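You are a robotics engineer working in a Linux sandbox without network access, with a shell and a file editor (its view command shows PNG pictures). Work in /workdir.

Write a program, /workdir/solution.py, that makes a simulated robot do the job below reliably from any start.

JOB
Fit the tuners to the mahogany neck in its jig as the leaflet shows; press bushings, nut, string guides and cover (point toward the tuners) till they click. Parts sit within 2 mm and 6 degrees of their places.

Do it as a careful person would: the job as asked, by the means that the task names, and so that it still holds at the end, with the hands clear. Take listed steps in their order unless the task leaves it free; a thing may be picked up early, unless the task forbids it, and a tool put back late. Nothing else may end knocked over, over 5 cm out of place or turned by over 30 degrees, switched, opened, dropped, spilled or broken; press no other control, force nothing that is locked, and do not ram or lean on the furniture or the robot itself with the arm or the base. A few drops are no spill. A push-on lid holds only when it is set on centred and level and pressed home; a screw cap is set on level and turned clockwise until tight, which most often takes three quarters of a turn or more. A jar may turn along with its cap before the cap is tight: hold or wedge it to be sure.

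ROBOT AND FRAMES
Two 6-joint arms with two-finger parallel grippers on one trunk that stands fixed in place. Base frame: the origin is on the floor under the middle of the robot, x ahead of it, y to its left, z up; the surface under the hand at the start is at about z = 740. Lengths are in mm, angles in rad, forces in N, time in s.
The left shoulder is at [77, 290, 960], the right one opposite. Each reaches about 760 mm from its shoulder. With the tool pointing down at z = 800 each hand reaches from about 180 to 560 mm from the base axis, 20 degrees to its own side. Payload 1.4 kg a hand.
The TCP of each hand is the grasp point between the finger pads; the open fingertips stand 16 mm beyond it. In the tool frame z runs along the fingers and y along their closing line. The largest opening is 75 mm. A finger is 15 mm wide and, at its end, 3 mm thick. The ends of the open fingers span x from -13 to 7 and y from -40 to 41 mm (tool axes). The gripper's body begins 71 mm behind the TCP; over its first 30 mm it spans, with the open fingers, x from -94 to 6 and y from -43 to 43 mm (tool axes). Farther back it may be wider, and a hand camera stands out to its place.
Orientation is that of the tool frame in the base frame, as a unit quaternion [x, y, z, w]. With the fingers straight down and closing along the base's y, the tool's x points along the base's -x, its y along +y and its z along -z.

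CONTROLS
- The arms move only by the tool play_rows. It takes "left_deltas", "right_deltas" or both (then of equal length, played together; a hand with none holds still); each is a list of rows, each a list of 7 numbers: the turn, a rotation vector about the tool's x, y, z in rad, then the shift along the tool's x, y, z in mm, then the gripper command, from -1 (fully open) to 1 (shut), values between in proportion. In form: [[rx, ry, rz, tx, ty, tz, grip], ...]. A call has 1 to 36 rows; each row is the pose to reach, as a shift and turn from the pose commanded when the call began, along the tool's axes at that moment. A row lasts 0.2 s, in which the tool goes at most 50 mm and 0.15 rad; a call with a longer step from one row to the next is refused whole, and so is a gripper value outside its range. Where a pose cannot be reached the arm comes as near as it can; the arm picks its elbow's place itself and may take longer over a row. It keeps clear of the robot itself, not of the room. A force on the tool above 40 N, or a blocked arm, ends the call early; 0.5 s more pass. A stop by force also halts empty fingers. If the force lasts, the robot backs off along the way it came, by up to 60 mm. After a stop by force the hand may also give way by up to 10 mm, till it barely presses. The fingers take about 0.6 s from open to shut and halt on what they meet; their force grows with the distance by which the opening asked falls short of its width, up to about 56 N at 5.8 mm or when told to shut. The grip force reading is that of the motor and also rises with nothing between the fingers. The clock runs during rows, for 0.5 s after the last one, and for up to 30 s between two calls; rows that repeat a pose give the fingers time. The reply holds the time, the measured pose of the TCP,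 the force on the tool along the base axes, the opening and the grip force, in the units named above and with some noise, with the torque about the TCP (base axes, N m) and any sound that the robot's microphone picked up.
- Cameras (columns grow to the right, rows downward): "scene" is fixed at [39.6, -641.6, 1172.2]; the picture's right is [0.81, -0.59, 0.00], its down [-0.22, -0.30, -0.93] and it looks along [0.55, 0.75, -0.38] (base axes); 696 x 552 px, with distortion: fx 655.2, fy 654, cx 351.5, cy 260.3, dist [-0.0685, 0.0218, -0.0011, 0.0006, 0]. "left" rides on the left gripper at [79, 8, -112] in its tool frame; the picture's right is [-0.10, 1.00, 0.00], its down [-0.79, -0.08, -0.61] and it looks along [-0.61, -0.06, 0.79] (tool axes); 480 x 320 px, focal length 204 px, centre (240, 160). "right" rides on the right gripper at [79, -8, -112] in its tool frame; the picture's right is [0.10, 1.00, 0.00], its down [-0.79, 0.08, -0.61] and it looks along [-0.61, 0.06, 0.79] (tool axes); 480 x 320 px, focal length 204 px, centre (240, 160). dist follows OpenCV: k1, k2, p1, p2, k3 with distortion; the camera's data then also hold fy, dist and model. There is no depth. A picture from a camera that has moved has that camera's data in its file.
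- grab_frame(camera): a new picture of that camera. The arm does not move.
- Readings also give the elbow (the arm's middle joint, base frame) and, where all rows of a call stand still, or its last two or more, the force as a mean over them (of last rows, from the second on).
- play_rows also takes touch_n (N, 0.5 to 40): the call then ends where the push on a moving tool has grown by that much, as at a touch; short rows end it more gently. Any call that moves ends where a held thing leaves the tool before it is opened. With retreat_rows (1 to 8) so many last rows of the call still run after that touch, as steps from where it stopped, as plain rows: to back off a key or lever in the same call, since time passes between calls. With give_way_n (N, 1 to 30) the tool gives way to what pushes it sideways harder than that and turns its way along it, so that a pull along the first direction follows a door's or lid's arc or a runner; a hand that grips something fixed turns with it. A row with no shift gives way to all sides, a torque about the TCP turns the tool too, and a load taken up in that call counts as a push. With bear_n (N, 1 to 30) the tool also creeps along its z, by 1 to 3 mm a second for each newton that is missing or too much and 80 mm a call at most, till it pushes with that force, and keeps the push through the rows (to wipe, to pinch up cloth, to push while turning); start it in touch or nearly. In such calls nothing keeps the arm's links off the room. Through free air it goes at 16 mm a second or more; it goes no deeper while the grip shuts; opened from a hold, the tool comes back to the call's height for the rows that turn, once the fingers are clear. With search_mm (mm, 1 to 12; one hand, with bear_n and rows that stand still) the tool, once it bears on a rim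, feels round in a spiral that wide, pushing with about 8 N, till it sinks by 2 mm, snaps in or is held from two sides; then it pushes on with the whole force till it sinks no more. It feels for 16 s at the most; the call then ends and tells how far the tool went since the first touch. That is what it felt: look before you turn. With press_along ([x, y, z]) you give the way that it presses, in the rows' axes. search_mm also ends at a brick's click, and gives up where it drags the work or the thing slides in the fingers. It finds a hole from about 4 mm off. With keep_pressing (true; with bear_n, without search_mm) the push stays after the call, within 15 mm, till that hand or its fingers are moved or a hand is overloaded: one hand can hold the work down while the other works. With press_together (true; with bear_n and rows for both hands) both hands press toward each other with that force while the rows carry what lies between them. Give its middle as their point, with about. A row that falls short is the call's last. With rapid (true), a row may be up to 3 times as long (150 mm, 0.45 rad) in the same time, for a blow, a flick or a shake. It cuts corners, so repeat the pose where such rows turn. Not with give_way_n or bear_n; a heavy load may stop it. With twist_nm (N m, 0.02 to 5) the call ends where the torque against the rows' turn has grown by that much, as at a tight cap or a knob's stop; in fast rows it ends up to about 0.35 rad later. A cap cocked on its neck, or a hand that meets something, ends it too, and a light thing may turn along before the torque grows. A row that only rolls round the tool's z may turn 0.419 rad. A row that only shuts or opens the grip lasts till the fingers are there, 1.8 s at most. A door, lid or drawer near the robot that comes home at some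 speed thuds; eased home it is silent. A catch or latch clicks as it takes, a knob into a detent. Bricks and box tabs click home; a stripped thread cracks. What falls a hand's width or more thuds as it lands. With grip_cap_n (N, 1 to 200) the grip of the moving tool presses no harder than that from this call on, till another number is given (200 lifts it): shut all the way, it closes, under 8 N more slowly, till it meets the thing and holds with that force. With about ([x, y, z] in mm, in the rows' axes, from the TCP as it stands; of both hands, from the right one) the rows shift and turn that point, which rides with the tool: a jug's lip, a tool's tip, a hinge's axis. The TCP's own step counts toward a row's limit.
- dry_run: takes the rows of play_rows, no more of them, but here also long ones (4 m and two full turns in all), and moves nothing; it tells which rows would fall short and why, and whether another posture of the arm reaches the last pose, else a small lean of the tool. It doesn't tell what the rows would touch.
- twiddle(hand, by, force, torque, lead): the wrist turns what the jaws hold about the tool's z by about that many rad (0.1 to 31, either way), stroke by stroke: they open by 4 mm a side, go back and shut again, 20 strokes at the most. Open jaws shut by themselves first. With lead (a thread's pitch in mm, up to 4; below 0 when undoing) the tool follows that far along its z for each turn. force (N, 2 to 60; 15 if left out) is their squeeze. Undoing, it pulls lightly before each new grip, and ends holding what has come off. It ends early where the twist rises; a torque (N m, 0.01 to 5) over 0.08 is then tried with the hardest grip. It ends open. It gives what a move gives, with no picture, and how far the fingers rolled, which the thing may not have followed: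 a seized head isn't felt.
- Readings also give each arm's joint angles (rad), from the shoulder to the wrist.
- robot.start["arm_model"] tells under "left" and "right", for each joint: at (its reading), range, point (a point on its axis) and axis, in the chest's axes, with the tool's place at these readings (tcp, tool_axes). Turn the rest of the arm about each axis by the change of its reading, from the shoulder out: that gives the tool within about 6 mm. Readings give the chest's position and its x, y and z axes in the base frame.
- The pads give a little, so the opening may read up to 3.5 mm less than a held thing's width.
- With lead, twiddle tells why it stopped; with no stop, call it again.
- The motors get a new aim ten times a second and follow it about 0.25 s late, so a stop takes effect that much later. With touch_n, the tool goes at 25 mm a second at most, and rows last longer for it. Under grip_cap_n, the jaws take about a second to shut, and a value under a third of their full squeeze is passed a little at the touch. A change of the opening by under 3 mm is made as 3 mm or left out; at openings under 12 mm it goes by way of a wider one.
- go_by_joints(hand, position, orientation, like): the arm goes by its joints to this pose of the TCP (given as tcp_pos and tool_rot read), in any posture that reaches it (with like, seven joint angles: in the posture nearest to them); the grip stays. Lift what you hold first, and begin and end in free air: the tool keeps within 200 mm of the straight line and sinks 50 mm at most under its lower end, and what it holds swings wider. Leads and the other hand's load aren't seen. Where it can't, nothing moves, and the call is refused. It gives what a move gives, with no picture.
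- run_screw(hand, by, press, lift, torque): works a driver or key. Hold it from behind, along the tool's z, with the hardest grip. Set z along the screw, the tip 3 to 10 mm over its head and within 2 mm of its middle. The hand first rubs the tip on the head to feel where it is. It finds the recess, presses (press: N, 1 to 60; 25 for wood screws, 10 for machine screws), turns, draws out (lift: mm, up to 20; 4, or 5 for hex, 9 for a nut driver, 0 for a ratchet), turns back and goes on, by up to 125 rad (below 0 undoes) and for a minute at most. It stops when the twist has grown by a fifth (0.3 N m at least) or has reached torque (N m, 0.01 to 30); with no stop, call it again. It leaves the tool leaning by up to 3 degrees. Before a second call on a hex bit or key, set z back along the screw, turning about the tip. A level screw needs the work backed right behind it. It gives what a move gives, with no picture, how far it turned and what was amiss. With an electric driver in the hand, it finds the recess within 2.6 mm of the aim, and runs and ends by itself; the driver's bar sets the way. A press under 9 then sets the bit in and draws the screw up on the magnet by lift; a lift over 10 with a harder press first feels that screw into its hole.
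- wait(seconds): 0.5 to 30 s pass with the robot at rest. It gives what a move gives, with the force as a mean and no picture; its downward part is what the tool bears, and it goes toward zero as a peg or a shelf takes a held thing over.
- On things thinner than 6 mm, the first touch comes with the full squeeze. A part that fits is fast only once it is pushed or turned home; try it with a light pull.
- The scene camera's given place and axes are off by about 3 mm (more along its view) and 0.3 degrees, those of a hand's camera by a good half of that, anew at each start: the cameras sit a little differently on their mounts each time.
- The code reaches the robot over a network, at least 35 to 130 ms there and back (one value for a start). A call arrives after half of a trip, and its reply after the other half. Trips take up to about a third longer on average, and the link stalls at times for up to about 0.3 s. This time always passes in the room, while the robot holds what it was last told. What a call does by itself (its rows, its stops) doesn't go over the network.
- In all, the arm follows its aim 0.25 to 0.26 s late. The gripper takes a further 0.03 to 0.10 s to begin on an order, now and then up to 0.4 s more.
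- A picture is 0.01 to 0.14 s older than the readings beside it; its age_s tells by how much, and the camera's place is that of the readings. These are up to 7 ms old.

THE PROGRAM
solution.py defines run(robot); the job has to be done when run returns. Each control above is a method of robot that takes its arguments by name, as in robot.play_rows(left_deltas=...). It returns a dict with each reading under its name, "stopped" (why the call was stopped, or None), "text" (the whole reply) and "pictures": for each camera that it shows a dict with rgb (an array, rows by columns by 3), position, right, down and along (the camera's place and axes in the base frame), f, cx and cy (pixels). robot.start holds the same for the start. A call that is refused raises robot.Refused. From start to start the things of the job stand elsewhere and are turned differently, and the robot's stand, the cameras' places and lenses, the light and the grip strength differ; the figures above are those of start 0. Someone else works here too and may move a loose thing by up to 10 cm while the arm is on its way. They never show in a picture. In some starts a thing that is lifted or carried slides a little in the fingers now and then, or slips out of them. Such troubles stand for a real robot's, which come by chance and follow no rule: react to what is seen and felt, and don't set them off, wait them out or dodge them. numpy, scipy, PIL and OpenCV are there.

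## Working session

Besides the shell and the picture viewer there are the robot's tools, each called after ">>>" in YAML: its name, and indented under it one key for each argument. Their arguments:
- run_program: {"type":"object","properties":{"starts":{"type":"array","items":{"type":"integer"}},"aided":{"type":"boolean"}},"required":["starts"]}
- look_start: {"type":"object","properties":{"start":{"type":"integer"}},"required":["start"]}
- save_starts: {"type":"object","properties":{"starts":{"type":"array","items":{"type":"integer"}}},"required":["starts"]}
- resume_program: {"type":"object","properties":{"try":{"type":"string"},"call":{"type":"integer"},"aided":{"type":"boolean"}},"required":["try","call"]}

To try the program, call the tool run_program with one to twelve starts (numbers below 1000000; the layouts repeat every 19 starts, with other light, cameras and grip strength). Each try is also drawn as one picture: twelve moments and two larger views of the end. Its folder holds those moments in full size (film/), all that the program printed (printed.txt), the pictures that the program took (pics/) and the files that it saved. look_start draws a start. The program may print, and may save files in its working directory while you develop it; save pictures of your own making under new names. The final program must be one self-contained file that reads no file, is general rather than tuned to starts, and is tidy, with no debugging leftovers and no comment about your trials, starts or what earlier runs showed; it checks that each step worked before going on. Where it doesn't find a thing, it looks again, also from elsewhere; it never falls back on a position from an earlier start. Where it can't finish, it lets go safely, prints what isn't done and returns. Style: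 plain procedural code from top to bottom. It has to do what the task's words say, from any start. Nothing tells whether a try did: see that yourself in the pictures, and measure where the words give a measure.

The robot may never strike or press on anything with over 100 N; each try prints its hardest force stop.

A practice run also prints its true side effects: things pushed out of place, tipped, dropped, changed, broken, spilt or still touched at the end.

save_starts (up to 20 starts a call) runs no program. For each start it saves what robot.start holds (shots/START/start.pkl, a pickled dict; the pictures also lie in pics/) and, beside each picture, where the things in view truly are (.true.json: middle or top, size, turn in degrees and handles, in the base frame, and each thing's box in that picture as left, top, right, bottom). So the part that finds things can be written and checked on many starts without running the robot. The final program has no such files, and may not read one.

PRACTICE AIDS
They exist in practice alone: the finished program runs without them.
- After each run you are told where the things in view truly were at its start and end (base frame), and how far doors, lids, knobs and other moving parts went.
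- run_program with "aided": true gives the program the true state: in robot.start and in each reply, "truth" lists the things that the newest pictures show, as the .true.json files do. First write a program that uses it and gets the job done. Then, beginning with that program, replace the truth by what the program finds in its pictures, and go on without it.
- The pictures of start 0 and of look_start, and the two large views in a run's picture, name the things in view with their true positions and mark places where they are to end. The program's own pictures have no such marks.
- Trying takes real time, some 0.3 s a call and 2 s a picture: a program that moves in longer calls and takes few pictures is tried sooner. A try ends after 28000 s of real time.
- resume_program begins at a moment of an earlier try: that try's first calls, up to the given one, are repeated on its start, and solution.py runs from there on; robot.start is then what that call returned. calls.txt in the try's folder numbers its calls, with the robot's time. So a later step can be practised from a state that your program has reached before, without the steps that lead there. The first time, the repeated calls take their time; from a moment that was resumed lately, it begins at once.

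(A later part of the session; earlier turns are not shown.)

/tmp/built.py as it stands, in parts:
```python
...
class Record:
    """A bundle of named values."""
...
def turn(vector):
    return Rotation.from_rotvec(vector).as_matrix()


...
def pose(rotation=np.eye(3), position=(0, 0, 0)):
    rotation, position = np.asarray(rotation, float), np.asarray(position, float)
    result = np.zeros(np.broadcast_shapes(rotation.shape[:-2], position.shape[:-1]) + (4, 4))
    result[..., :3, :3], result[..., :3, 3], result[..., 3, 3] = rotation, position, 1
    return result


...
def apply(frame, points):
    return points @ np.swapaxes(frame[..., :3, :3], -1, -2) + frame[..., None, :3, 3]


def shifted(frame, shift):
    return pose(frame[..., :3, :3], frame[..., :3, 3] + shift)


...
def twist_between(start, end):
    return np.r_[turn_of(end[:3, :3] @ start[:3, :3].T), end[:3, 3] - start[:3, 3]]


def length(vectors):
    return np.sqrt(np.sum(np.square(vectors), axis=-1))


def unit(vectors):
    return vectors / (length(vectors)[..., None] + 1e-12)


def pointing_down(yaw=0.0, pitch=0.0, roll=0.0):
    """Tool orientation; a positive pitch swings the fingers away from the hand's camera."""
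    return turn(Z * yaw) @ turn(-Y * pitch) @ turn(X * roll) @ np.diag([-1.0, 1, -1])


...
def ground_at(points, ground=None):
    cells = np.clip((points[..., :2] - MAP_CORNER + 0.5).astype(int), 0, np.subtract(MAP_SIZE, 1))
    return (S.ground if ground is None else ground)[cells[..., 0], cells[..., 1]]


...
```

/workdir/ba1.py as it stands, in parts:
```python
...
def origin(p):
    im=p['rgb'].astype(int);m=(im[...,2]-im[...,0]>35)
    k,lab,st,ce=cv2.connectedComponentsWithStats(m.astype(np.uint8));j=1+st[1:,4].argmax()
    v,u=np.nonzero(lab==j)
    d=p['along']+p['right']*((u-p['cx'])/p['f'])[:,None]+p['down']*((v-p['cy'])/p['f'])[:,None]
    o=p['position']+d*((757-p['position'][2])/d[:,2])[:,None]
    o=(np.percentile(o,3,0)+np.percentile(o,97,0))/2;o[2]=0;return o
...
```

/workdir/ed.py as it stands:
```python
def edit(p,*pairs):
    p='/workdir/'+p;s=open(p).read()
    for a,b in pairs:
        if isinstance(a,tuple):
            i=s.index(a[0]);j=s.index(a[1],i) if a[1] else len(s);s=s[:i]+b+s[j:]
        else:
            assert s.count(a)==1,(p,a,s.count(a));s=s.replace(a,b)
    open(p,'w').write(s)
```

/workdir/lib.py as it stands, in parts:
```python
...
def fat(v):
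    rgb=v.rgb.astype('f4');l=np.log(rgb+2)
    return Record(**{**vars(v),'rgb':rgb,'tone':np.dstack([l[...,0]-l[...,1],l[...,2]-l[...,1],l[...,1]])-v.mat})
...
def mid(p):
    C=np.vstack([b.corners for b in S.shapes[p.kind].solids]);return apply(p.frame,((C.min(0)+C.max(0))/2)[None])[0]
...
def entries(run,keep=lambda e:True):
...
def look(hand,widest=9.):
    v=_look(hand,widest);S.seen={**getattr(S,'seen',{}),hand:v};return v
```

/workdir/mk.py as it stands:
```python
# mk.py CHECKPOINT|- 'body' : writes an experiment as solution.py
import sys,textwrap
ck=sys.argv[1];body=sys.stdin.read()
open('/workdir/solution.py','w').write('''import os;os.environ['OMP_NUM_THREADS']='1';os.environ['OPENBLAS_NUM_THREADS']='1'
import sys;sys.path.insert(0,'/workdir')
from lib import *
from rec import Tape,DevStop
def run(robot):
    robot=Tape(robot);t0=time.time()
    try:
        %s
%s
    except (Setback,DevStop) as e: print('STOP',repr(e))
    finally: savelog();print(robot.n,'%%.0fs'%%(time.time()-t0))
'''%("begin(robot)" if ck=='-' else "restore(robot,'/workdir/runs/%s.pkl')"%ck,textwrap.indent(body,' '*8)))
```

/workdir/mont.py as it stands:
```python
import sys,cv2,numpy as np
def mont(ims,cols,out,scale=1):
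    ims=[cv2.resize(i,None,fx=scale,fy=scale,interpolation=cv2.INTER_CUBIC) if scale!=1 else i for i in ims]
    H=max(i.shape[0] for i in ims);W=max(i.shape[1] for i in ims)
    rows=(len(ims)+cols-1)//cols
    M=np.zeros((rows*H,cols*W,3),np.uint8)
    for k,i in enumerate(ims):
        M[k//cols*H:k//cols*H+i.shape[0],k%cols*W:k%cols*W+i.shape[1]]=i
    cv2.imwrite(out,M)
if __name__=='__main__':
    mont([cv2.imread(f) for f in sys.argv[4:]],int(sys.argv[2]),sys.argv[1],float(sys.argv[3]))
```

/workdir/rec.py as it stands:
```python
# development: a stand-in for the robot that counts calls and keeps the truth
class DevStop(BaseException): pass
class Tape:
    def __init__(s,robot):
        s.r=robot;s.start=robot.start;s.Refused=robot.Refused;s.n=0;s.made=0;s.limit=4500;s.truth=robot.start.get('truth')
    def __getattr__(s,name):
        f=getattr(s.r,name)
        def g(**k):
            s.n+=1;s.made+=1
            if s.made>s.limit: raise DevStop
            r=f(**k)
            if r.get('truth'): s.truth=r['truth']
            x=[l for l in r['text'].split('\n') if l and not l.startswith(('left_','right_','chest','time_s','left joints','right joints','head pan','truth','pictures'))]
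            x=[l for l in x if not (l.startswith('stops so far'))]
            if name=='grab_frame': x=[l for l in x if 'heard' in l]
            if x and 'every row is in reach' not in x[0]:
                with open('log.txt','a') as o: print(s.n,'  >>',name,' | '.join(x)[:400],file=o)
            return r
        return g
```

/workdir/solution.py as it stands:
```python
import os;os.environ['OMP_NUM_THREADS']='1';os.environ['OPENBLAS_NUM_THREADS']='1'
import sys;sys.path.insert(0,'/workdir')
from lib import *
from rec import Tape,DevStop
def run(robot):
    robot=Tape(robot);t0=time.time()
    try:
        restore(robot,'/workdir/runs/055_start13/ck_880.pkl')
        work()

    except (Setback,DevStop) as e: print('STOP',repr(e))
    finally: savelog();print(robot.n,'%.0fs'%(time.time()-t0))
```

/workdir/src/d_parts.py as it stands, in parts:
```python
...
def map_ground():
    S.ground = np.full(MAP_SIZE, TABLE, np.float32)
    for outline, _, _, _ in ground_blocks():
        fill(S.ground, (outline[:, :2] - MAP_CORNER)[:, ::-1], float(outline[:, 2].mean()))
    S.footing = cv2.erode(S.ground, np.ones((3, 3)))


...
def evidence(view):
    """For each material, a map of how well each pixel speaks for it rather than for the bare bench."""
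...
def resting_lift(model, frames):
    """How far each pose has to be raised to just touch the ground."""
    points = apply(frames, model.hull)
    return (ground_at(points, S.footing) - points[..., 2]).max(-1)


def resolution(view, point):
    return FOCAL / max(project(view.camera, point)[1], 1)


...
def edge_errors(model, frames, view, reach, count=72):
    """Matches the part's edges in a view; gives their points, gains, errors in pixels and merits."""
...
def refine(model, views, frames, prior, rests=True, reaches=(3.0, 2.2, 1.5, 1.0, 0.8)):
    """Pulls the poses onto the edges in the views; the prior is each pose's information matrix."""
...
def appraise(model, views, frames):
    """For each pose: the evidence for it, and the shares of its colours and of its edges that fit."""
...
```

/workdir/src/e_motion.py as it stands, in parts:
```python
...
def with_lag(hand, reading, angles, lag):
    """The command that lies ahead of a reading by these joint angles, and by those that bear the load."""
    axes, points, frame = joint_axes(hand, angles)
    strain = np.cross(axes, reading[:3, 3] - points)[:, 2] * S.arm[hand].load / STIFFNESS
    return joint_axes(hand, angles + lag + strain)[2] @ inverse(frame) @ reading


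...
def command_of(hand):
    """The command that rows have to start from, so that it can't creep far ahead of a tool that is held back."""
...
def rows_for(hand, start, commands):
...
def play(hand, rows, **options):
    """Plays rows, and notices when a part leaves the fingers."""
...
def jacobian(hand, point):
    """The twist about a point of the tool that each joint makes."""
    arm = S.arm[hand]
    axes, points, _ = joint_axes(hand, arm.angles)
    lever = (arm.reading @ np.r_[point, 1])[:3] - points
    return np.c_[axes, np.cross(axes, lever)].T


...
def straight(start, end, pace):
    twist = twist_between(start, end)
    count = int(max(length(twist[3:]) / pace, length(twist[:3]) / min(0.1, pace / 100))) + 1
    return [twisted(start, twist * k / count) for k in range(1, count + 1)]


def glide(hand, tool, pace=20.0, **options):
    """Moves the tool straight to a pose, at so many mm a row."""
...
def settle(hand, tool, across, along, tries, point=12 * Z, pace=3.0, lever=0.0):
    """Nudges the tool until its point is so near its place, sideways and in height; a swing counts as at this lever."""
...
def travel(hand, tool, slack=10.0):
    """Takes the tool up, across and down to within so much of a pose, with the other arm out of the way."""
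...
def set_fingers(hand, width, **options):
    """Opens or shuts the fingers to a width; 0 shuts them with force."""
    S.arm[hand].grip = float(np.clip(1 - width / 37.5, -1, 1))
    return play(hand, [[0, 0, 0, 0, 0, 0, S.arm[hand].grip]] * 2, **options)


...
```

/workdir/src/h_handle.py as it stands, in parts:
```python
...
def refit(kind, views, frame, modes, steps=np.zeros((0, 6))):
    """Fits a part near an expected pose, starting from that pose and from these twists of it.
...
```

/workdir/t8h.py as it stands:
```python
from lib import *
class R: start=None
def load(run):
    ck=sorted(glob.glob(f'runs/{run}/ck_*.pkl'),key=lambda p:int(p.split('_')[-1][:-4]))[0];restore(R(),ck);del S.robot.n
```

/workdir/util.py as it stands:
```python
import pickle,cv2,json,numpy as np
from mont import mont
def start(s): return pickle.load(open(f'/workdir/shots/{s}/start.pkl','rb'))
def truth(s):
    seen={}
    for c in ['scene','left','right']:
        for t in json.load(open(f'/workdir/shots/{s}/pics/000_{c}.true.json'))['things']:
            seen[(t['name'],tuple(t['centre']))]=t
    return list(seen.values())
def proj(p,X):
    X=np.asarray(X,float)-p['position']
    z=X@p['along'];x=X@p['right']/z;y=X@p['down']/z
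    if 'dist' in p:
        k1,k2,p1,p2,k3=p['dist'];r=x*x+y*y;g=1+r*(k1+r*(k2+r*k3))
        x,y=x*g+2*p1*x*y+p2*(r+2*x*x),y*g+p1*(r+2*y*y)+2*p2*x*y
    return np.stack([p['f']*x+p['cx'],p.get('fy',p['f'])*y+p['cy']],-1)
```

```bash
cd /workdir && cat > t30.py <<'E'
from lib import *
import os
NAME={'bushing':'bushing','far tuner':'bass','near tuner':'treble','nut':'nut','cover':'cover','guide':'guide'}
def near(e,p,c):
    T=[np.array(t['centre']) for t in e['truth'] or [] if NAME[p.kind] in t['name']]
    if not T: return None
    d=[mid(p)+c-t for t in T];k=np.argmin(length(np.array(d)));return d[k] if length(d[k])<9 else None
def axes(e):
    s=unit(mid(e['part'])-e['view'].camera[:3,3]);l=unit(np.cross(Z,s));return np.array([s,l,np.cross(s,l)])
f=lambda v:'(%s)'%' '.join('%.1f'%x for x in v) if v is not None else '-'
for d in sorted(sum((glob.glob(f'runs/{p}*') for p in sys.argv[1:]),[])):
    run=os.path.basename(d);o=pickle.load(open(d+'/notes.pkl','rb'))['origin'];E=[];print(run)
    for e in entries(run,lambda e:e['what'] in('measure','seated','held','before','shut')):
        if 'view' in e: e['view']=Record(camera=e['view'].camera,m=e['view'].matches)
        e['views']=None;E.append(e)
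    c=o.copy()
    for it in range(2):
        D=[near(e,e['part'],c) for e in E if e['what'] in('measure','seated') and e['part'].edges>.3];D=[x for x in D if x is not None]
        if D: c=c-np.median(D,0)
    b=None
    for e in E:
        if e['what']=='before': b=e
        if e['what']=='shut': sh=e
        if e['what']=='held' and b and length(e['part'].frame[:2,3])<130 and e['part'].frame[2,3]>765:
            r=near(e,e['part'],c);rb=near(b,b['part'],c);rs=near(sh,b['part'],c)
            if r is None or rb is None or rs is None: continue
            M,B=axes(e),axes(b)
            print(' ',e['call'],e['part'].kind.split()[-1][:3],'dip%.0f/%.0f'%(np.degrees(np.arcsin(-B[0,2])),np.degrees(np.arcsin(-M[0,2]))),'m%d/%d'%(b['view'].m,e['view'].m),'bef',f(B@rb),'c%.1f'%(B@b['change'][3:])[0],'shut',f(B@rs),'held0',f(M@(r-e['change'][3:])),'held',f(M@r));b=None
E
python t30.py 055 057
```

```text
055_start13
  125 tun dip48/18 m329/385 bef (0.1 -0.6 -0.3) c-0.6 shut (-0.7 -1.2 -1.2) held0 (-0.2 -0.9 -2.4) held (0.2 -0.8 -0.9)
  166 tun dip30/23 m128/296 bef (0.4 -0.0 0.2) c0.3 shut (0.9 -0.0 -0.6) held0 (1.3 -0.2 -0.5) held (0.7 -0.4 -0.5)
  226 tun dip22/11 m35/246 bef (0.6 -0.4 -0.4) c0.2 shut (0.6 -0.4 -0.4) held0 (1.4 -0.0 -0.6) held (1.0 0.0 -0.3)
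  272 tun dip47/38 m234/386 bef (0.0 0.0 -0.5) c0.3 shut (-1.4 -0.3 -3.4) held0 (-1.3 -0.0 -2.5) held (-1.2 -0.3 -0.4)
  322 tun dip41/35 m40/361 bef (-0.0 -0.2 -0.4) c0.2 shut (0.6 -0.2 -1.2) held0 (-3.2 -0.6 2.8) held (-1.4 -0.7 -0.2)
  418 tun dip35/27 m208/293 bef (0.2 -0.4 -0.4) c0.3 shut (0.9 -1.4 -1.1) held0 (0.8 0.1 -2.4) held (0.9 -0.2 -1.1)
  713 bus dip82/20 m115/140 bef (1.1 0.0 0.5) c0.1 shut (1.0 1.4 0.1) held0 (2.4 -0.2 1.8) held (3.5 -0.2 -0.1)
  829 bus dip41/37 m249/302 bef (1.7 0.3 1.0) c0.4 shut (2.0 -1.9 -0.1) held0 (3.1 -0.8 0.1) held (3.3 -0.7 -0.1)
  923 bus dip65/7 m70/46 bef (0.7 -0.3 -0.9) c0.2 shut (1.1 1.4 -0.0) held0 (0.3 0.1 0.1) held (0.4 0.2 -0.1)
  1194 bus dip82/18 m110/158 bef (0.9 -0.4 -0.5) c0.1 shut (1.9 -0.4 -0.6) held0 (2.5 -0.0 0.7) held (3.0 0.1 0.7)
  1429 bus dip82/20 m112/161 bef (1.0 -0.5 -0.1) c0.1 shut (1.2 -0.1 1.3) held0 (1.6 0.2 2.5) held (2.7 0.2 -0.1)
055_start2
055_start3
  120 tun dip52/74 m170/312 bef (-0.7 -0.4 -0.8) c-0.1 shut (-0.2 -1.0 -0.2) held0 (-0.8 0.4 -1.3) held (-0.1 0.6 -0.9)
  196 tun dip41/34 m135/326 bef (0.4 -1.4 0.0) c0.1 shut (0.4 -1.4 0.0) held0 (0.6 0.6 0.2) held (0.1 0.5 0.0)
  238 tun dip40/33 m34/385 bef (0.4 -0.9 0.1) c0.6 shut (1.1 -0.9 -0.7) held0 (0.3 -0.4 -0.5) held (-0.5 -0.5 0.1)
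  296 tun dip63/59 m68/255 bef (0.6 -0.5 0.7) c0.2 shut (0.7 0.5 0.9) held0 (1.1 0.0 0.0) held (0.8 -0.1 -0.5)
  338 tun dip42/12 m49/120 bef (1.1 -1.2 -0.5) c0.4 shut (1.1 -0.2 -0.6) held0 (0.8 -0.1 -1.3) held (0.8 -0.2 -0.7)
  430 tun dip72/69 m26/232 bef (-0.4 -0.0 -1.4) c-0.2 shut (0.6 -0.0 -1.7) held0 (-0.2 -0.6 1.7) held (-0.0 -1.0 0.1)
  630 bus dip81/18 m110/77 bef (0.7 0.4 0.4) c0.0 shut (0.6 -0.4 -0.2) held0 (0.0 -0.1 -0.1) held (0.8 -0.0 -0.5)
  724 bus dip61/57 m139/93 bef (0.1 -0.2 0.6) c0.1 shut (0.8 0.7 -0.1) held0 (0.2 -0.3 -0.0) held (0.9 -0.4 -0.0)
  813 bus dip40/36 m177/216 bef (-1.2 -0.9 0.2) c-0.7 shut (-0.6 -0.9 -0.6) held0 (-1.4 -0.2 -0.9) held (-0.7 -0.2 -0.3)
055_start9
  114 tun dip36/27 m217/223 bef (0.6 0.0 0.0) c0.3 shut (-0.5 -0.7 -2.0) held0 (-1.2 -0.8 -0.9) held (-0.9 -0.9 0.5)
  172 tun dip82/82 m266/276 bef (0.1 -0.2 -1.0) c-0.0 shut (1.0 -1.0 -1.7) held0 (1.4 0.3 0.1) held (1.0 0.6 -0.4)
  227 tun dip25/16 m233/134 bef (0.5 -0.1 -0.2) c0.0 shut (-2.3 2.0 -2.5) held0 (-2.3 -0.6 -2.4) held (-3.0 -0.7 -0.6)
  429 tun dip30/23 m27/243 bef (1.1 -1.1 0.4) c0.7 shut (1.6 -1.1 -0.5) held0 (-0.1 -0.7 -0.8) held (0.2 -0.7 -0.4)
  479 tun dip41/33 m282/165 bef (0.7 -0.0 -0.2) c0.2 shut (0.6 -0.5 -1.6) held0 (1.1 -0.5 -0.7) held (0.7 -0.5 -0.4)
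  538 tun dip47/40 m36/371 bef (0.4 -0.6 -0.0) c0.0 shut (0.5 0.4 -1.4) held0 (0.2 0.2 -1.6) held (0.1 0.0 -0.9)
  624 tun dip41/33 m109/288 bef (0.1 -0.9 -0.5) c0.3 shut (-0.2 -1.5 -2.1) held0 (0.2 -0.5 -1.0) held (-0.6 -0.5 -0.7)
  827 bus dip34/30 m155/174 bef (1.6 0.0 0.5) c1.4 shut (1.4 1.0 0.4) held0 (1.7 -0.6 -0.3) held (2.1 -0.5 -0.3)
  932 bus dip68/69 m103/306 bef (-0.5 -0.8 -0.6) c0.2 shut (0.5 -2.2 -0.5) held0 (1.1 -0.5 -0.8) held (0.9 -0.6 -0.8)
  1014 bus dip35/30 m155/192 bef (0.0 0.6 0.4) c-0.1 shut (0.2 1.4 -0.7) held0 (0.6 0.4 -0.3) held (0.9 0.3 -0.0)
057_start13
  913 bus dip65/7 m70/54 bef (0.2 -1.0 -0.2) c0.1 shut (-0.2 -0.6 -1.0) held0 (-0.4 0.5 -0.4) held (-0.0 0.4 0.1)
  980 bus dip29/25 m138/85 bef (0.0 0.2 0.3) c0.0 shut (0.5 0.2 -0.6) held0 (0.9 0.3 -0.2) held (1.4 0.2 -0.1)
  1048 bus dip29/23 m148/77 bef (0.8 0.2 0.9) c0.4 shut (1.3 0.2 0.1) held0 (1.9 0.7 -1.0) held (2.1 0.7 -0.2)
```

```bash
cd /workdir && sed -n '/^def visible_edges/,/^def resting_lift/p' src/d_parts.py | head -220; grep -n '^def ' src/d_parts.py
```

```text
def visible_edges(model, frames, view, count):
    """Points spread along the part's outline and creases, their directions, and the length of each."""
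    sight, nearest = sights_of(model, frames, view)
    edges = model.edges
    first, second = sight @ edges[:, 6:9].T > 0, sight @ edges[:, 9:12].T > 0
    crease = np.sum(edges[:, 6:9] * edges[:, 9:12], 1) < 0.5
    shown = ((first != second) + 0.5 * (first & second & crease)) * model.edge_seen[nearest]
    index, step = choose(shown * edges[:, 12] * np.sqrt(np.maximum(1 - (sight @ edges[:, 3:6].T) ** 2, 0)), count)
    return apply(frames, edges[index, :3]), edges[index, 3:6] @ np.swapaxes(frames[:, :3, :3], 1, 2), step


def unhidden(view, points, pixels):
    """Which points are behind neither the gripper nor the bench."""
    line = points + np.multiply.outer([1.5, 5, 10, 18], unit(view.camera[:3, 3] - points))
    return (sample(view.mask, pixels, cv2.INTER_NEAREST) == 0) & np.all(ground_at(line, S.footing) < line[..., 2] + 0.5, 0)


def resting_lift(model, frames):
10:def sphere_directions(count):
19:def solid(material, outline, levels, frame=np.eye(4)):
30:def turned_solid(material, levels, frame=np.eye(4)):
34:def rounded(wide, long, radius):
40:def block(material, x, y, wide, long, bottom, top):
44:def hidden(solids, points, sights):
54:def shape(solids, anchors, spacing, **facts):
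96:def with_up(up):
102:def attitudes(resting, leaning, yaws):
110:def tipped(degrees, toward=(0,)):
114:def tuner_shape(side):
127:def part_shapes():
163:def ground_blocks():
185:def map_ground():
192:def ground_at(points, ground=None):
197:def evidence(view):
232:def choose(weights, count):
241:def sights_of(model, frames, view):
247:def visible_skin(model, frames, view, count):
259:def visible_edges(model, frames, view, count):
270:def unhidden(view, points, pixels):
276:def resting_lift(model, frames):
282:def resolution(view, point):
286:def in_sight(view, point, margin=0.0):
293:def rough_poses(model, views, spot, anchor, count):
328:def edge_errors(model, frames, view, reach, count=72):
344:def refine(model, views, frames, prior, rests=True, reaches=(3.0, 2.2, 1.5, 1.0, 0.8)):
375:def appraise(model, views, frames):
393:def views_on(views, spot, count=3):
399:def new_part(kind, frame, **facts):
404:def identify(kinds, views, spot, material):
421:def spots_of(views, material, size, least, area):
435:def middle_of(part):
439:def distance_to(part, point):
444:def find_parts(views, area, known):
```

```bash
cd /workdir && sed -n '127,162p;328,460p' src/d_parts.py
```

```text
def part_shapes():
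    bushing = [turned_solid(BRASS, [(4.55, 0), (4.55, 5.9)]), turned_solid(BRASS, [(7.04, 5.9), (7.04, 7.8), (6.5, 9)]),
               turned_solid(DARK, [(3.1, -0.08), (3.1, 9.08)])]
    guide = [turned_solid(STEEL, [(1.2, 0), (1.8, 0.8), (1.8, 6.3)]), turned_solid(STEEL, [(3.45, 6.3), (3.45, 12.6)]),
             turned_solid(STEEL, [(5.4, 12.6), (5.4, 15.7)])]
    nut = [block(IVORY, 0, 0, 21.5, 2.25, 0, 9.5)]
    cover = [block(DARK, 0, 0, 3.5, 10.7, 0, 6.15),
             solid(IVORY, [(0, -19.1), (7, -11.7), (10.5, 17.15), (-10.5, 17.15), (-7, -11.7)], [(1, 6.15), (1, 8.9)])]
    rolled_nut = [(x, *np.array(up)[[0, 2]]) for x in (-0.25, 0, 0.25) for up in tipped(range(-60, 91, 30))]
    return {
        "far tuner": tuner_shape(-1), "near tuner": tuner_shape(1),
        "bushing": shape(bushing, {BRASS: (0, 0, 6)}, 1.2, weight=(0, 0, 6), spins=0, lever=0, needed=6, scatter=4,
                         rests=[(Z, 20), (*tipped((63,)), 42), (-Z, 20)],
                         attitudes=attitudes(tipped((0, 63, 180)), tipped((15, 30, 45, 80, 95, 115, 135, 158)), range(0, 360, 15))),
        "guide": shape(guide, {STEEL: (0, 0, 10)}, 1.1, weight=(0, 0, 11.5), spins=0, lever=0, needed=2, scatter=6,
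                       rests=[(*tipped((73,)), 40), (-Z, 15)],
                       attitudes=attitudes(tipped((73, 180)), tipped((0, 20, 40, 57, 90, 108, 128, 155)), range(0, 360, 12))),
        "nut": shape(nut, {IVORY: (0, 0, 5)}, 1.8, weight=(0, 0, 5), spins=2, lever=90, needed=1, scatter=10,
                     rests=[(Z, 16), (Y, 36), (-Y, 36), (-Z, 16)],
                     attitudes=attitudes([Y, Z], rolled_nut, range(0, 180, 5))),
        "cover": shape(cover, {IVORY: (0, 0, 7.5)}, 1.7, weight=(0, 0, 6), spins=1, lever=25, needed=1, scatter=6,
                       rests=[(Z, 14), *((up, 60) for up in tipped((38, -38))), (-Z, 30)],
                       attitudes=attitudes([Z, -Z], tipped((14, 28, 42, 60), range(0, 360, 45)), range(0, 360, 10))),
    }


# ---------------------------------------------------------------- finding parts in pictures

MAP_CORNER, MAP_SIZE = np.array([-330, -450]), (660, 1130)
# Tones of the surfaces behind the parts, and how far they vary.
BACKDROP = {"mat": (0, 0, 0, 0.035, 0.035, 0.14), "wood": (0.53, -0.08, -0.2, 0.05, 0.06, 0.16),
            "jig": (0.43, -0.18, 0.45, 0.04, 0.07, 0.16), "nest": (-0.2, 0.62, -0.1, 0.1, 0.1, 0.2),
            "mahogany": (0.7, -0.06, -0.2, 0.08, 0.07, 0.2), "dim": (0.55, -0.15, -0.7, 0.16, 0.2, 0.4),
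            "any": (0.3, 0, 0, 2, 2, 2)}


def edge_errors(model, frames, view, reach, count=72):
    """Matches the part's edges in a view; gives their points, gains, errors in pixels and merits."""
    points, tangents, step = visible_edges(model, frames, view, count)
    pixels, normals, gain, _ = edge_geometry(view.camera, points, tangents)
    steps = np.arange(-np.ceil(reach) - 1, np.ceil(reach) + 1.1, 1.0 if reach > 2.5 else 0.5)
    slopes = np.dstack([sample(view.slopes[..., k:k + 3].copy(), pixels[:, :, None] + normals[:, :, None] * steps[:, None]).reshape(-1, len(steps), 3)
                        for k in (0, 3)]).reshape(-1, len(steps), 2, 3)
    flat = normals.reshape(-1, 1, 2, 1).astype(np.float32)
    across = length(slopes[:, :, 0] * flat[:, :, 0] + slopes[:, :, 1] * flat[:, :, 1])
    clarity = across**2 / (np.sum(slopes**2, (2, 3)) + 0.02)
    merit = clarity**2 * across / (across + 0.5) * np.exp(-0.5 * (steps / reach) ** 2) * (abs(steps) <= reach)
    error, merit = best_peaks(across, merit, steps)
    free = unhidden(view, points, pixels)
    return points, gain, error.reshape(free.shape), merit.reshape(free.shape) * free, step[:, None] * free


def refine(model, views, frames, prior, rests=True, reaches=(3.0, 2.2, 1.5, 1.0, 0.8)):
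    """Pulls the poses onto the edges in the views; the prior is each pose's information matrix."""
    total = np.zeros((len(frames), 6))
    for reach in reaches:
        hub = apply(frames, np.array([model.weight], float))
        slopes, errors, weights, scales = [], [], [], []
        for view in views:
            evidence(view)
            size = resolution(view, hub[0, 0])
            points, gain, error, merit, step = edge_errors(model, frames, view, max(reach * size, 1.5))
            slopes.append(np.concatenate([np.cross(points - hub, gain), gain], -1))
            errors.append(error)
            weights.append(merit * step * size / 3)
            scales.append(np.full(error.shape, max(reach * size / 3, 0.45)))
        slopes, errors, weights, scales = (np.concatenate(each, 1) for each in (slopes, errors, weights, scales))
        fixed, pull = prior + np.diag([20, 20, 20, 0.1, 0.1, 0.1]), -np.einsum("hij,hj->hi", np.broadcast_to(prior, (len(frames), 6, 6)), total)
        fixed = np.broadcast_to(fixed, (len(frames), 6, 6)).copy()
        if rests:
            fixed[:, 5, 5] += np.where(prior[..., 0, 0] > 1e3, 30, 1)
            pull[:, 5] += np.where(prior[..., 0, 0] > 1e3, 30, 1) * np.clip(resting_lift(model, frames), -2, 2)
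        move = np.zeros((len(frames), 6))
        for _ in range(3):
            weight = weights / (scales**2 + (errors - np.einsum("hni,hi->hn", slopes, move)) ** 2)
            weighted = np.swapaxes(slopes * weight[..., None], 1, 2)
            move = np.linalg.solve(fixed + weighted @ slopes, pull[..., None] + weighted @ errors[..., None])[..., 0]
        total += move
        spin = turn(move[:, :3])
        frames = pose(spin @ frames[:, :3, :3], np.einsum("hij,hj->hi", spin, frames[:, :3, 3] - hub[:, 0]) + hub[:, 0] + move[:, 3:])
    return frames


def appraise(model, views, frames):
    """For each pose: the evidence for it, and the shares of its colours and of its edges that fit."""
    colour = area_seen = edges = length_seen = 1e-6
    for view in views:
        maps, size = evidence(view), resolution(view, frames[0, :3, 3])
        points, material, area = visible_skin(model, frames, view, 240)
        pixels = project(view.camera, points)[0]
        area = (area * min(size, 1.5))[:, None] * unhidden(view, points, pixels)
        area_seen = area_seen + np.sum(area * np.array([1, 1, 1, 1, 0.3, 0.5])[material], 1)
        pixels[..., 1] = np.clip(pixels[..., 1], 0, PICTURE[0] - 1) + PICTURE[0] * material
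        colour = colour + np.sum(area * sample(maps.reshape(-1, PICTURE[1]), pixels), 1)
        _, _, error, merit, step = edge_errors(model, frames, view, 1.5, 120)
        step = step * min(size, 1.5)
        edges = edges + np.sum(merit * np.exp(-(error / (0.5 + 0.25 * size)) ** 2) * step, 1)
        length_seen = length_seen + step.sum(1)
    return colour + 4 * (edges - 0.15 * length_seen), colour / area_seen, edges / length_seen


def views_on(views, spot, count=3):
    """The few views that show a spot best."""
    showing = [view for view in views if in_sight(view, spot, 6)]
    return sorted(showing, key=lambda view: length(view.camera[:3, 3] - spot) + 60 * (not in_sight(view, spot, 25)))[:count]


def new_part(kind, frame, **facts):
    """A part is fitted once it is in its place, and lodged if it is stuck there askew."""
    return Record(kind=kind, frame=frame, fitted=False, lodged=False, inspected=False, tries=0, failed=[], **facts)


def identify(kinds, views, spot, material):
    """The part of one of these kinds that best explains a material that the views show at a spot."""
    best = None
    for kind in kinds:
        model = S.shapes[kind]
        frames, level = rough_poses(model, views, spot, model.anchors[material], 16)
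        prior = np.where(level[:, None, None], np.diag([3e4, 3e4, 0, 0, 0, 0]), np.diag([8.0, 8, 0, 0, 0, 0]))
        frames = refine(model, views, frames, prior)
        score, colour, edges = appraise(model, views, frames)
        uneven = np.ptp(ground_at(apply(frames, model.hull * 1.2 - 0.2 * np.array(model.weight))), axis=1) > 1
        score -= abs(score) * (np.where(level, 0, np.where(uneven, 0.03, 0.12)) + 0.05 * np.maximum(abs(resting_lift(model, frames)) - 1, 0))
        k = score.argmax()
        if best is None or score[k] > best.score:
            best = new_part(kind, frames[k], score=score[k], colour=colour[k], edges=edges[k])
    return best


def spots_of(views, material, size, least, area):
    """Places on the bench where a material shows in the views, the clearest first."""
    grid = np.stack(np.meshgrid(np.arange(*area[0], 1.5), np.arange(*area[1], 1.5), indexing="ij"), -1)
    points = np.dstack([grid, ground_at(grid, S.footing) + 6])
    total, weights = 0, 0.02
    for view in views:
        pixels, depth = project(view.camera, points)
        weight = (depth > 30) * (sample(view.mask, pixels, cv2.INTER_NEAREST) == 0) * (200 / length(points - view.camera[:3, 3])) ** 5
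        total, weights = total + weight * np.maximum(sample(evidence(view)[material], pixels), 0), weights + weight
    smooth = cv2.GaussianBlur(total / weights, (0, 0), size / 1.5)
    peaks = (smooth >= cv2.dilate(smooth, np.ones((9, 9)))) & (smooth > least)
    return points[peaks][np.argsort(-smooth[peaks])]


def middle_of(part):
    return apply(part.frame, np.array([S.shapes[part.kind].weight], float))[0]


def distance_to(part, point):
    model = S.shapes[part.kind]
    return length((apply(part.frame, model.skin[:, :3]) - point)[:, :2]).min()


def find_parts(views, area, known):
    """The parts that the views show within an area, ((least x, greatest x), (least y, greatest y)), besides those known."""
    found, fitted = [], [part.kind for part in known if part.fitted]
    for material, size, least in ((IVORY, 5, 0.18), (BRASS, 3.5, 0.2), (STEEL, 3, 0.13)):
        wanted = [kind for kind, model in S.shapes.items() if material in model.anchors and fitted.count(kind) < model.needed]
        for spot in spots_of(views, material, size, least, area) if wanted else []:
            showing = views_on(views, spot)
            if not showing or any(distance_to(part, spot) < 3 for part in [*known, *(each for each in found if each.edges > 0.3)]):
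                continue
            part = identify(wanted, showing, spot, material)
            if abs(resting_lift(S.shapes[part.kind], part.frame)) < 4 and part.colour > 0.15 and part.edges > 0.12 and part.colour + 3 * part.edges > 0.95:
                found.append(part)
    kept = []
    for part in sorted(found, key=lambda part: -part.score):
        if all(distance_to(better, middle_of(part)) > 2.5 for better in [*kept, *known]):
            kept.append(part)
    return kept
```

```bash
cd /workdir && cp runs/056_start13/solution.py /tmp/s56.py 2>/dev/null; ls runs/056_start13; python mk.py 053_start13/ck_82 <<'E'
hand='right';tip=np.array([5.8,0,16.3])
for x,y,pitch in((20,-150,38),):
    Rm=pointing_down(20*DEG,pitch*DEG);spot=np.array([x,y,0.]);spot[2]=ground_at(spot[None])[0];tool=pose(Rm,spot-Rm@tip)
    set_fingers(hand,0);travel(hand,shifted(tool,20*Z));look(hand);arm=S.arm[hand]
    for shape,lean,n in(('tri',0,15),('tri',0,9),('sin',0,9),('sin',.22,15),('tri',.22,12)):
        for peak in(25,30,35):
            settle(hand,shifted(tool,4*Z),1,1.5,4,tip);settle(hand,tool,0,0,1,tip)
            d=-Z+lean*Rm[:,2]*[1,1,0];start,angles,strain=arm.reading,arm.angles,d@jacobian(hand,tip)[3:]/STIFFNESS;command=command_of(hand)
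            u=np.r_[np.arange(1,n+1),np.arange(n-1,-1,-1)]/n
            for forces in(np.linspace(0,5,8),5+(peak-5)*(u if shape=='tri' else np.sin(u*np.pi/2))):
                C=[with_lag(hand,start,angles,arm.lag+f*strain) for f in forces];t=S.reply if 0 else None
                r=play(hand,rows_for(hand,command,C));command=C[-1]
            print(shape,lean,n,peak,'mm %.0f'%max(length(c[:3,3]-start[:3,3]) for c in C),(peak*strain).round(2)[1:4],'t%.1f'%r['time_s'],twist_between(start@pose(position=tip),arm.reading@pose(position=tip))[3:].round(1),(r['stopped'] or '')[:40])
            if not r['stopped']: play(hand,rows_for(hand,command,straight(command,start,10)))
            arm.lag,arm.windup=np.zeros(6),np.zeros(6);glide(hand,shifted(tool,10*Z),6)
            if r['stopped']: break
glide(hand,shifted(tool,60*Z))
E
```

```text
calls.txt
film
film.png
log.txt
notes.pkl
pics
printed.txt
solution.py
```

>>> resume_program:
  try: "runs/053_start13"
  call: 82
  aided: true

```text
start 13: the program ran to its end; ended at 306 s after 136 calls; force stops 0; side effects: none; picture: runs/058_start13/film.png
truly, at the start (base frame, mm): mahogany neck middle [652.0, 197.0, 777.0], turned -90.0 degrees; bass side tuner middle [416.0, -144.0, 767.0], turned -177.0 degrees; bass side tuner middle [518.0, -119.0, 763.0], turned -105.0 degrees; bass side tuner middle [715.0, -213.0, 758.0], turned -129.0 degrees; treble side tuner middle [418.0, -244.0, 767.0], turned -4.0 degrees; treble side tuner middle [475.0, -265.0, 767.0], turned 119.0 degrees; treble side tuner middle [590.0, -299.0, 760.0], turned -122.0 degrees; tuner bushing middle [414.0, 40.0, 753.0], turned -144.0 degrees; tuner bushing middle [410.0, 159.0, 753.0], turned 79.0 degrees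; tuner bushing middle [442.0, -56.0, 746.0], turned -7.0 degrees; tuner bushing middle [376.0, 234.0, 744.0], turned 63.0 degrees; tuner bushing middle [382.0, -34.0, 746.0], turned -33.0 degrees; tuner bushing middle [448.0, 162.0, 744.0], turned -123.0 degrees; bone nut middle [412.0, 405.0, 754.0], turned -90.0 degrees; truss rod cover middle [412.0, 339.0, 754.0], turned -90.0 degrees; string guide middle [466.0, 223.0, 744.0], turned 170.0 degrees
truly, at the end (base frame, mm): mahogany neck middle [652.0, 197.0, 777.0], turned -90.0 degrees; bass side tuner middle [417.0, -143.0, 767.0], turned -177.0 degrees; bass side tuner middle [518.0, -117.0, 762.0], turned -96.0 degrees; bass side tuner middle [715.0, -213.0, 758.0], turned -129.0 degrees; treble side tuner middle [418.0, -244.0, 767.0], turned -4.0 degrees; treble side tuner middle [475.0, -265.0, 767.0], turned 118.0 degrees; treble side tuner middle [590.0, -300.0, 760.0], turned -122.0 degrees; tuner bushing middle [414.0, 40.0, 753.0], turned -144.0 degrees; tuner bushing middle [410.0, 159.0, 753.0], turned 79.0 degrees; tuner bushing middle [442.0, -56.0, 746.0], turned -7.0 degrees; tuner bushing middle [382.0, -34.0, 746.0], turned -33.0 degrees; tuner bushing middle [448.0, 162.0, 744.0], turned -123.0 degrees; string guide middle [466.0, 223.0, 744.0], turned 170.0 degrees; string guide middle [417.0, 97.0, 753.0], turned 66.0 degrees; tuner board middle [546.0, -205.0, 744.0], turned -90.0 degrees; fittings board middle [412.0, 170.0, 748.0], turned -90.0 degrees
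tri 0 15 25 mm 184 [0.16 0.1  0.29] t114.4 [-0.6 -0.1 -1.5] 
tri 0 15 30 mm 218 [0.19 0.12 0.36] t130.2 [-1.2 -0.3 -1.6] 
tri 0 15 35 mm 252 [0.22 0.14 0.42] t142.2 [ 3.5  0.1 -0.5] stopped in row 16 (right hand): the arm 
tri 0 9 25 mm 177 [0.16 0.1  0.29] t154.9 [-0.5 -0.5 -2. ] 
tri 0 9 30 mm 209 [0.19 0.12 0.35] t168.3 [-1.  -0.9 -1.7] 
tri 0 9 35 mm 242 [0.22 0.14 0.41] t180.3 [ 1.4  0.6 -1.1] stopped in row 11 (right hand): the arm 
sin 0 9 25 mm 178 [0.16 0.1  0.3 ] t192.9 [-0.3 -1.4 -1.4] 
sin 0 9 30 mm 212 [0.19 0.12 0.36] t206.0 [-0.7 -0.8 -1.7] 
sin 0 9 35 mm 243 [0.22 0.14 0.41] t217.8 [ 3.5  1.1 -0.7] stopped in row 9 (right hand): the arm w
sin 0.22 15 25 mm 151 [0.15 0.08 0.22] t233.1 [-0.7 -0.8 -1.7] 
sin 0.22 15 30 mm 187 [0.18 0.1  0.25] t249.8 [-0.4 -1.1 -0.8] 
sin 0.22 15 35 mm 207 [0.2  0.11 0.3 ] t263.1 [ 1.9  2.1 -0.7] stopped in row 14 (right hand): the arm 
tri 0.22 12 25 mm 162 [0.15 0.08 0.22] t276.6 [-0.2  0.5 -1.2] 
tri 0.22 12 30 mm 181 [0.18 0.1  0.26] t291.6 [-1.8 -0.1 -1.7] 
tri 0.22 12 35 mm 212 [0.21 0.11 0.31] t303.6 [ 1.1  0.1 -1.5] stopped in row 14 (right hand): the arm 
218 100s
```

```bash
cd /workdir && python - <<'E'
from ed import edit
edit('src/d_parts.py',(('def refine(','def appraise('),'''def refine(model, views, frames, prior, rests=True, reaches=(3.0, 2.2, 1.5, 1.0, 0.8)):
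    """Pulls the poses onto the edges in the views; the prior is each pose's information matrix.

    Blur makes a part look a little larger or smaller, so each view's edges may all be shifted outward as well.
    """
    total, count = np.zeros((len(frames), 6)), len(views)
    for reach in reaches:
        hub = apply(frames, np.array([model.weight], float))
        slopes, errors, weights, scales = [], [], [], []
        for view, own in zip(views, np.eye(count)):
            evidence(view)
            size = resolution(view, hub[0, 0])
            points, gain, error, merit, step = edge_errors(model, frames, view, max(reach * size, 1.5))
            outward = np.sign(np.sum((points - hub) * gain, -1, keepdims=True))
            slopes.append(np.concatenate([np.cross(points - hub, gain), gain, outward * own], -1))
            errors.append(error)
            weights.append(merit * step * size / 3)
            scales.append(np.full(error.shape, max(reach * size / 3, 0.45)))
        slopes, errors, weights, scales = (np.concatenate(each, 1) for each in (slopes, errors, weights, scales))
        fixed = np.tile(np.diag([20, 20, 20, 0.1, 0.1, 0.1] + [BLUR] * count), (len(frames), 1, 1))
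        pull, move = np.zeros((2, len(frames), 6 + count))
        fixed[:, :6, :6] += prior
        pull[:, :6] = -(prior @ total[..., None])[..., 0]
        if rests:
            fixed[:, 5, 5] += np.where(prior[..., 0, 0] > 1e3, 30, 1)
            pull[:, 5] += np.where(prior[..., 0, 0] > 1e3, 30, 1) * np.clip(resting_lift(model, frames), -2, 2)
        for _ in range(3):
            weight = weights / (scales**2 + (errors - np.einsum("hni,hi->hn", slopes, move)) ** 2)
            weighted = np.swapaxes(slopes * weight[..., None], 1, 2)
            move = np.linalg.solve(fixed + weighted @ slopes, pull[..., None] + weighted @ errors[..., None])[..., 0]
        total += move[:, :6]
        spin = turn(move[:, :3])
        frames = pose(spin @ frames[:, :3, :3], np.einsum("hij,hj->hi", spin, frames[:, :3, 3] - hub[:, 0]) + hub[:, 0] + move[:, 3:6])
    return frames


'''))
E
cat > t31.py <<'E'
# effect of the blur nuisance on single-view and two-view fits
import lib
from t8h import *
import os
NAME={'bushing':'bushing','far tuner':'bass','near tuner':'treble','nut':'nut','cover':'cover','guide':'guide'}
def near(e,p,c):
    T=[np.array(t['centre']) for t in e['truth'] or [] if NAME[p.kind] in t['name']]
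    if not T: return None
    d=[mid(p)+c-t for t in T];k=np.argmin(length(np.array(d)));return d[k] if length(d[k])<7 else None
rows={}
for d in sorted(sum((glob.glob(f'runs/{p}*') for p in sys.argv[1:]),[])):
    run=os.path.basename(d);load(run);c=S.origin.copy()
    E=list(entries(run,lambda e:e['what'] in('measure','inspect','held')))
    for it in range(2):
        D=[near(e,e['part'],c) for e in E if e['what']=='measure' and e['part'].edges>.3];D=[x for x in D if x is not None]
        if D: c=c-np.median(D,0)
    for e in E:
        S.body=e['body'];map_ground()
        V=[fat(v) for v in e.get('views',[e.get('view')])]
        if e['what']=='inspect':
            if not e['found']: continue
            p=min(e['found'],key=lambda q:length(mid(q)-mid(e['part'])))
        else: p=e['part']
        if e['what']=='measure': continue
        s=unit(sum(unit(mid(p)-v.camera[:3,3]) for v in V));l=unit(np.cross(Z,s));M=np.array([s,l,np.cross(s,l)])
        for b in(1e4,10,2):
            lib.BLUR=b
            if e['what']=='inspect':
                level=np.any([p.frame[2,:3]@np.array(u)>.998 for u,_ in S.shapes[p.kind].rests])
                F=refine(S.shapes[p.kind],V,p.frame[None],np.diag([3e4,3e4,0,0,0,0]) if level else np.diag([8.,8,0,0,0,0]))[0]
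            else:
                F0=shifted(p.frame,-e['change'][3:]);F=refit(p.kind,V,F0,np.vstack([np.c_[np.zeros((2,3)),.8*M[[0,2]]],np.diag([.01]*3+[.25]*3)])).frame
            r=near(e,Record(kind=p.kind,frame=F),c)
            if r is not None: rows.setdefault((e['what'],p.kind.split()[-1],b),[]).append(M@r)
for k in sorted(rows): R=np.array(rows[k]);print(k,len(R),R.mean(0),R.std(0))
E
python t31.py 055 057 051_start0
```

```text
('held', 'bushing', 2) 21 [-0.98 -0.79 -0.54] [2.39 2.39 0.98]
('held', 'bushing', 10) 21 [-0.96 -0.79 -0.53] [2.39 2.39 0.99]
('held', 'bushing', 10000.0) 21 [-0.9  -0.8  -0.54] [2.37 2.39 1.  ]
('held', 'cover', 2) 4 [-0.49  0.06 -0.6 ] [0.42 0.58 0.37]
('held', 'cover', 10) 4 [-0.46  0.06 -0.59] [0.44 0.58 0.37]
('held', 'cover', 10000.0) 4 [-0.36  0.07 -0.59] [0.58 0.57 0.38]
('held', 'guide', 2) 1 [ 4.1   0.52 -0.35] [0. 0. 0.]
('held', 'guide', 10) 1 [ 4.09  0.52 -0.35] [0. 0. 0.]
('held', 'guide', 10000.0) 1 [ 4.08  0.52 -0.35] [0. 0. 0.]
('held', 'nut', 2) 4 [ 0.09  0.15 -0.08] [0.98 0.47 0.16]
('held', 'nut', 10) 4 [ 0.07  0.15 -0.08] [0.99 0.47 0.16]
('held', 'nut', 10000.0) 4 [-0.04  0.15 -0.09] [1.12 0.46 0.15]
('held', 'tuner', 2) 27 [-0.95 -0.15 -0.23] [2.1  0.68 0.63]
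('held', 'tuner', 10) 27 [-0.99 -0.15 -0.23] [2.12 0.68 0.63]
('held', 'tuner', 10000.0) 26 [-1.08 -0.16 -0.14] [1.97 0.68 0.43]
('inspect', 'bushing', 2) 18 [-0.51  0.84 -1.11] [1.25 2.51 1.81]
('inspect', 'bushing', 10) 18 [-0.52  0.84 -1.11] [1.24 2.51 1.82]
('inspect', 'bushing', 10000.0) 19 [-0.62  0.84 -1.37] [1.28 2.44 2.13]
('inspect', 'cover', 2) 3 [ 0.85  0.83 -0.61] [0.42 0.18 0.15]
('inspect', 'cover', 10) 3 [ 0.85  0.83 -0.61] [0.43 0.18 0.15]
('inspect', 'cover', 10000.0) 3 [ 0.88  0.81 -0.6 ] [0.43 0.17 0.14]
('inspect', 'guide', 2) 1 [ 1.3   0.71 -0.55] [0. 0. 0.]
('inspect', 'guide', 10) 1 [ 1.27  0.7  -0.59] [0. 0. 0.]
('inspect', 'guide', 10000.0) 1 [ 1.36  0.57 -0.62] [0. 0. 0.]
('inspect', 'nut', 2) 3 [ 0.64  0.42 -0.1 ] [0.56 0.32 0.4 ]
('inspect', 'nut', 10) 3 [ 0.65  0.42 -0.09] [0.56 0.32 0.4 ]
('inspect', 'nut', 10000.0) 3 [ 0.67  0.44 -0.09] [0.55 0.33 0.39]
('inspect', 'tuner', 2) 21 [ 0.22  0.09 -0.19] [0.48 0.42 0.46]
('inspect', 'tuner', 10) 21 [ 0.22  0.09 -0.19] [0.49 0.42 0.46]
('inspect', 'tuner', 10000.0) 21 [ 0.21  0.1  -0.2 ] [0.49 0.42 0.46]
```

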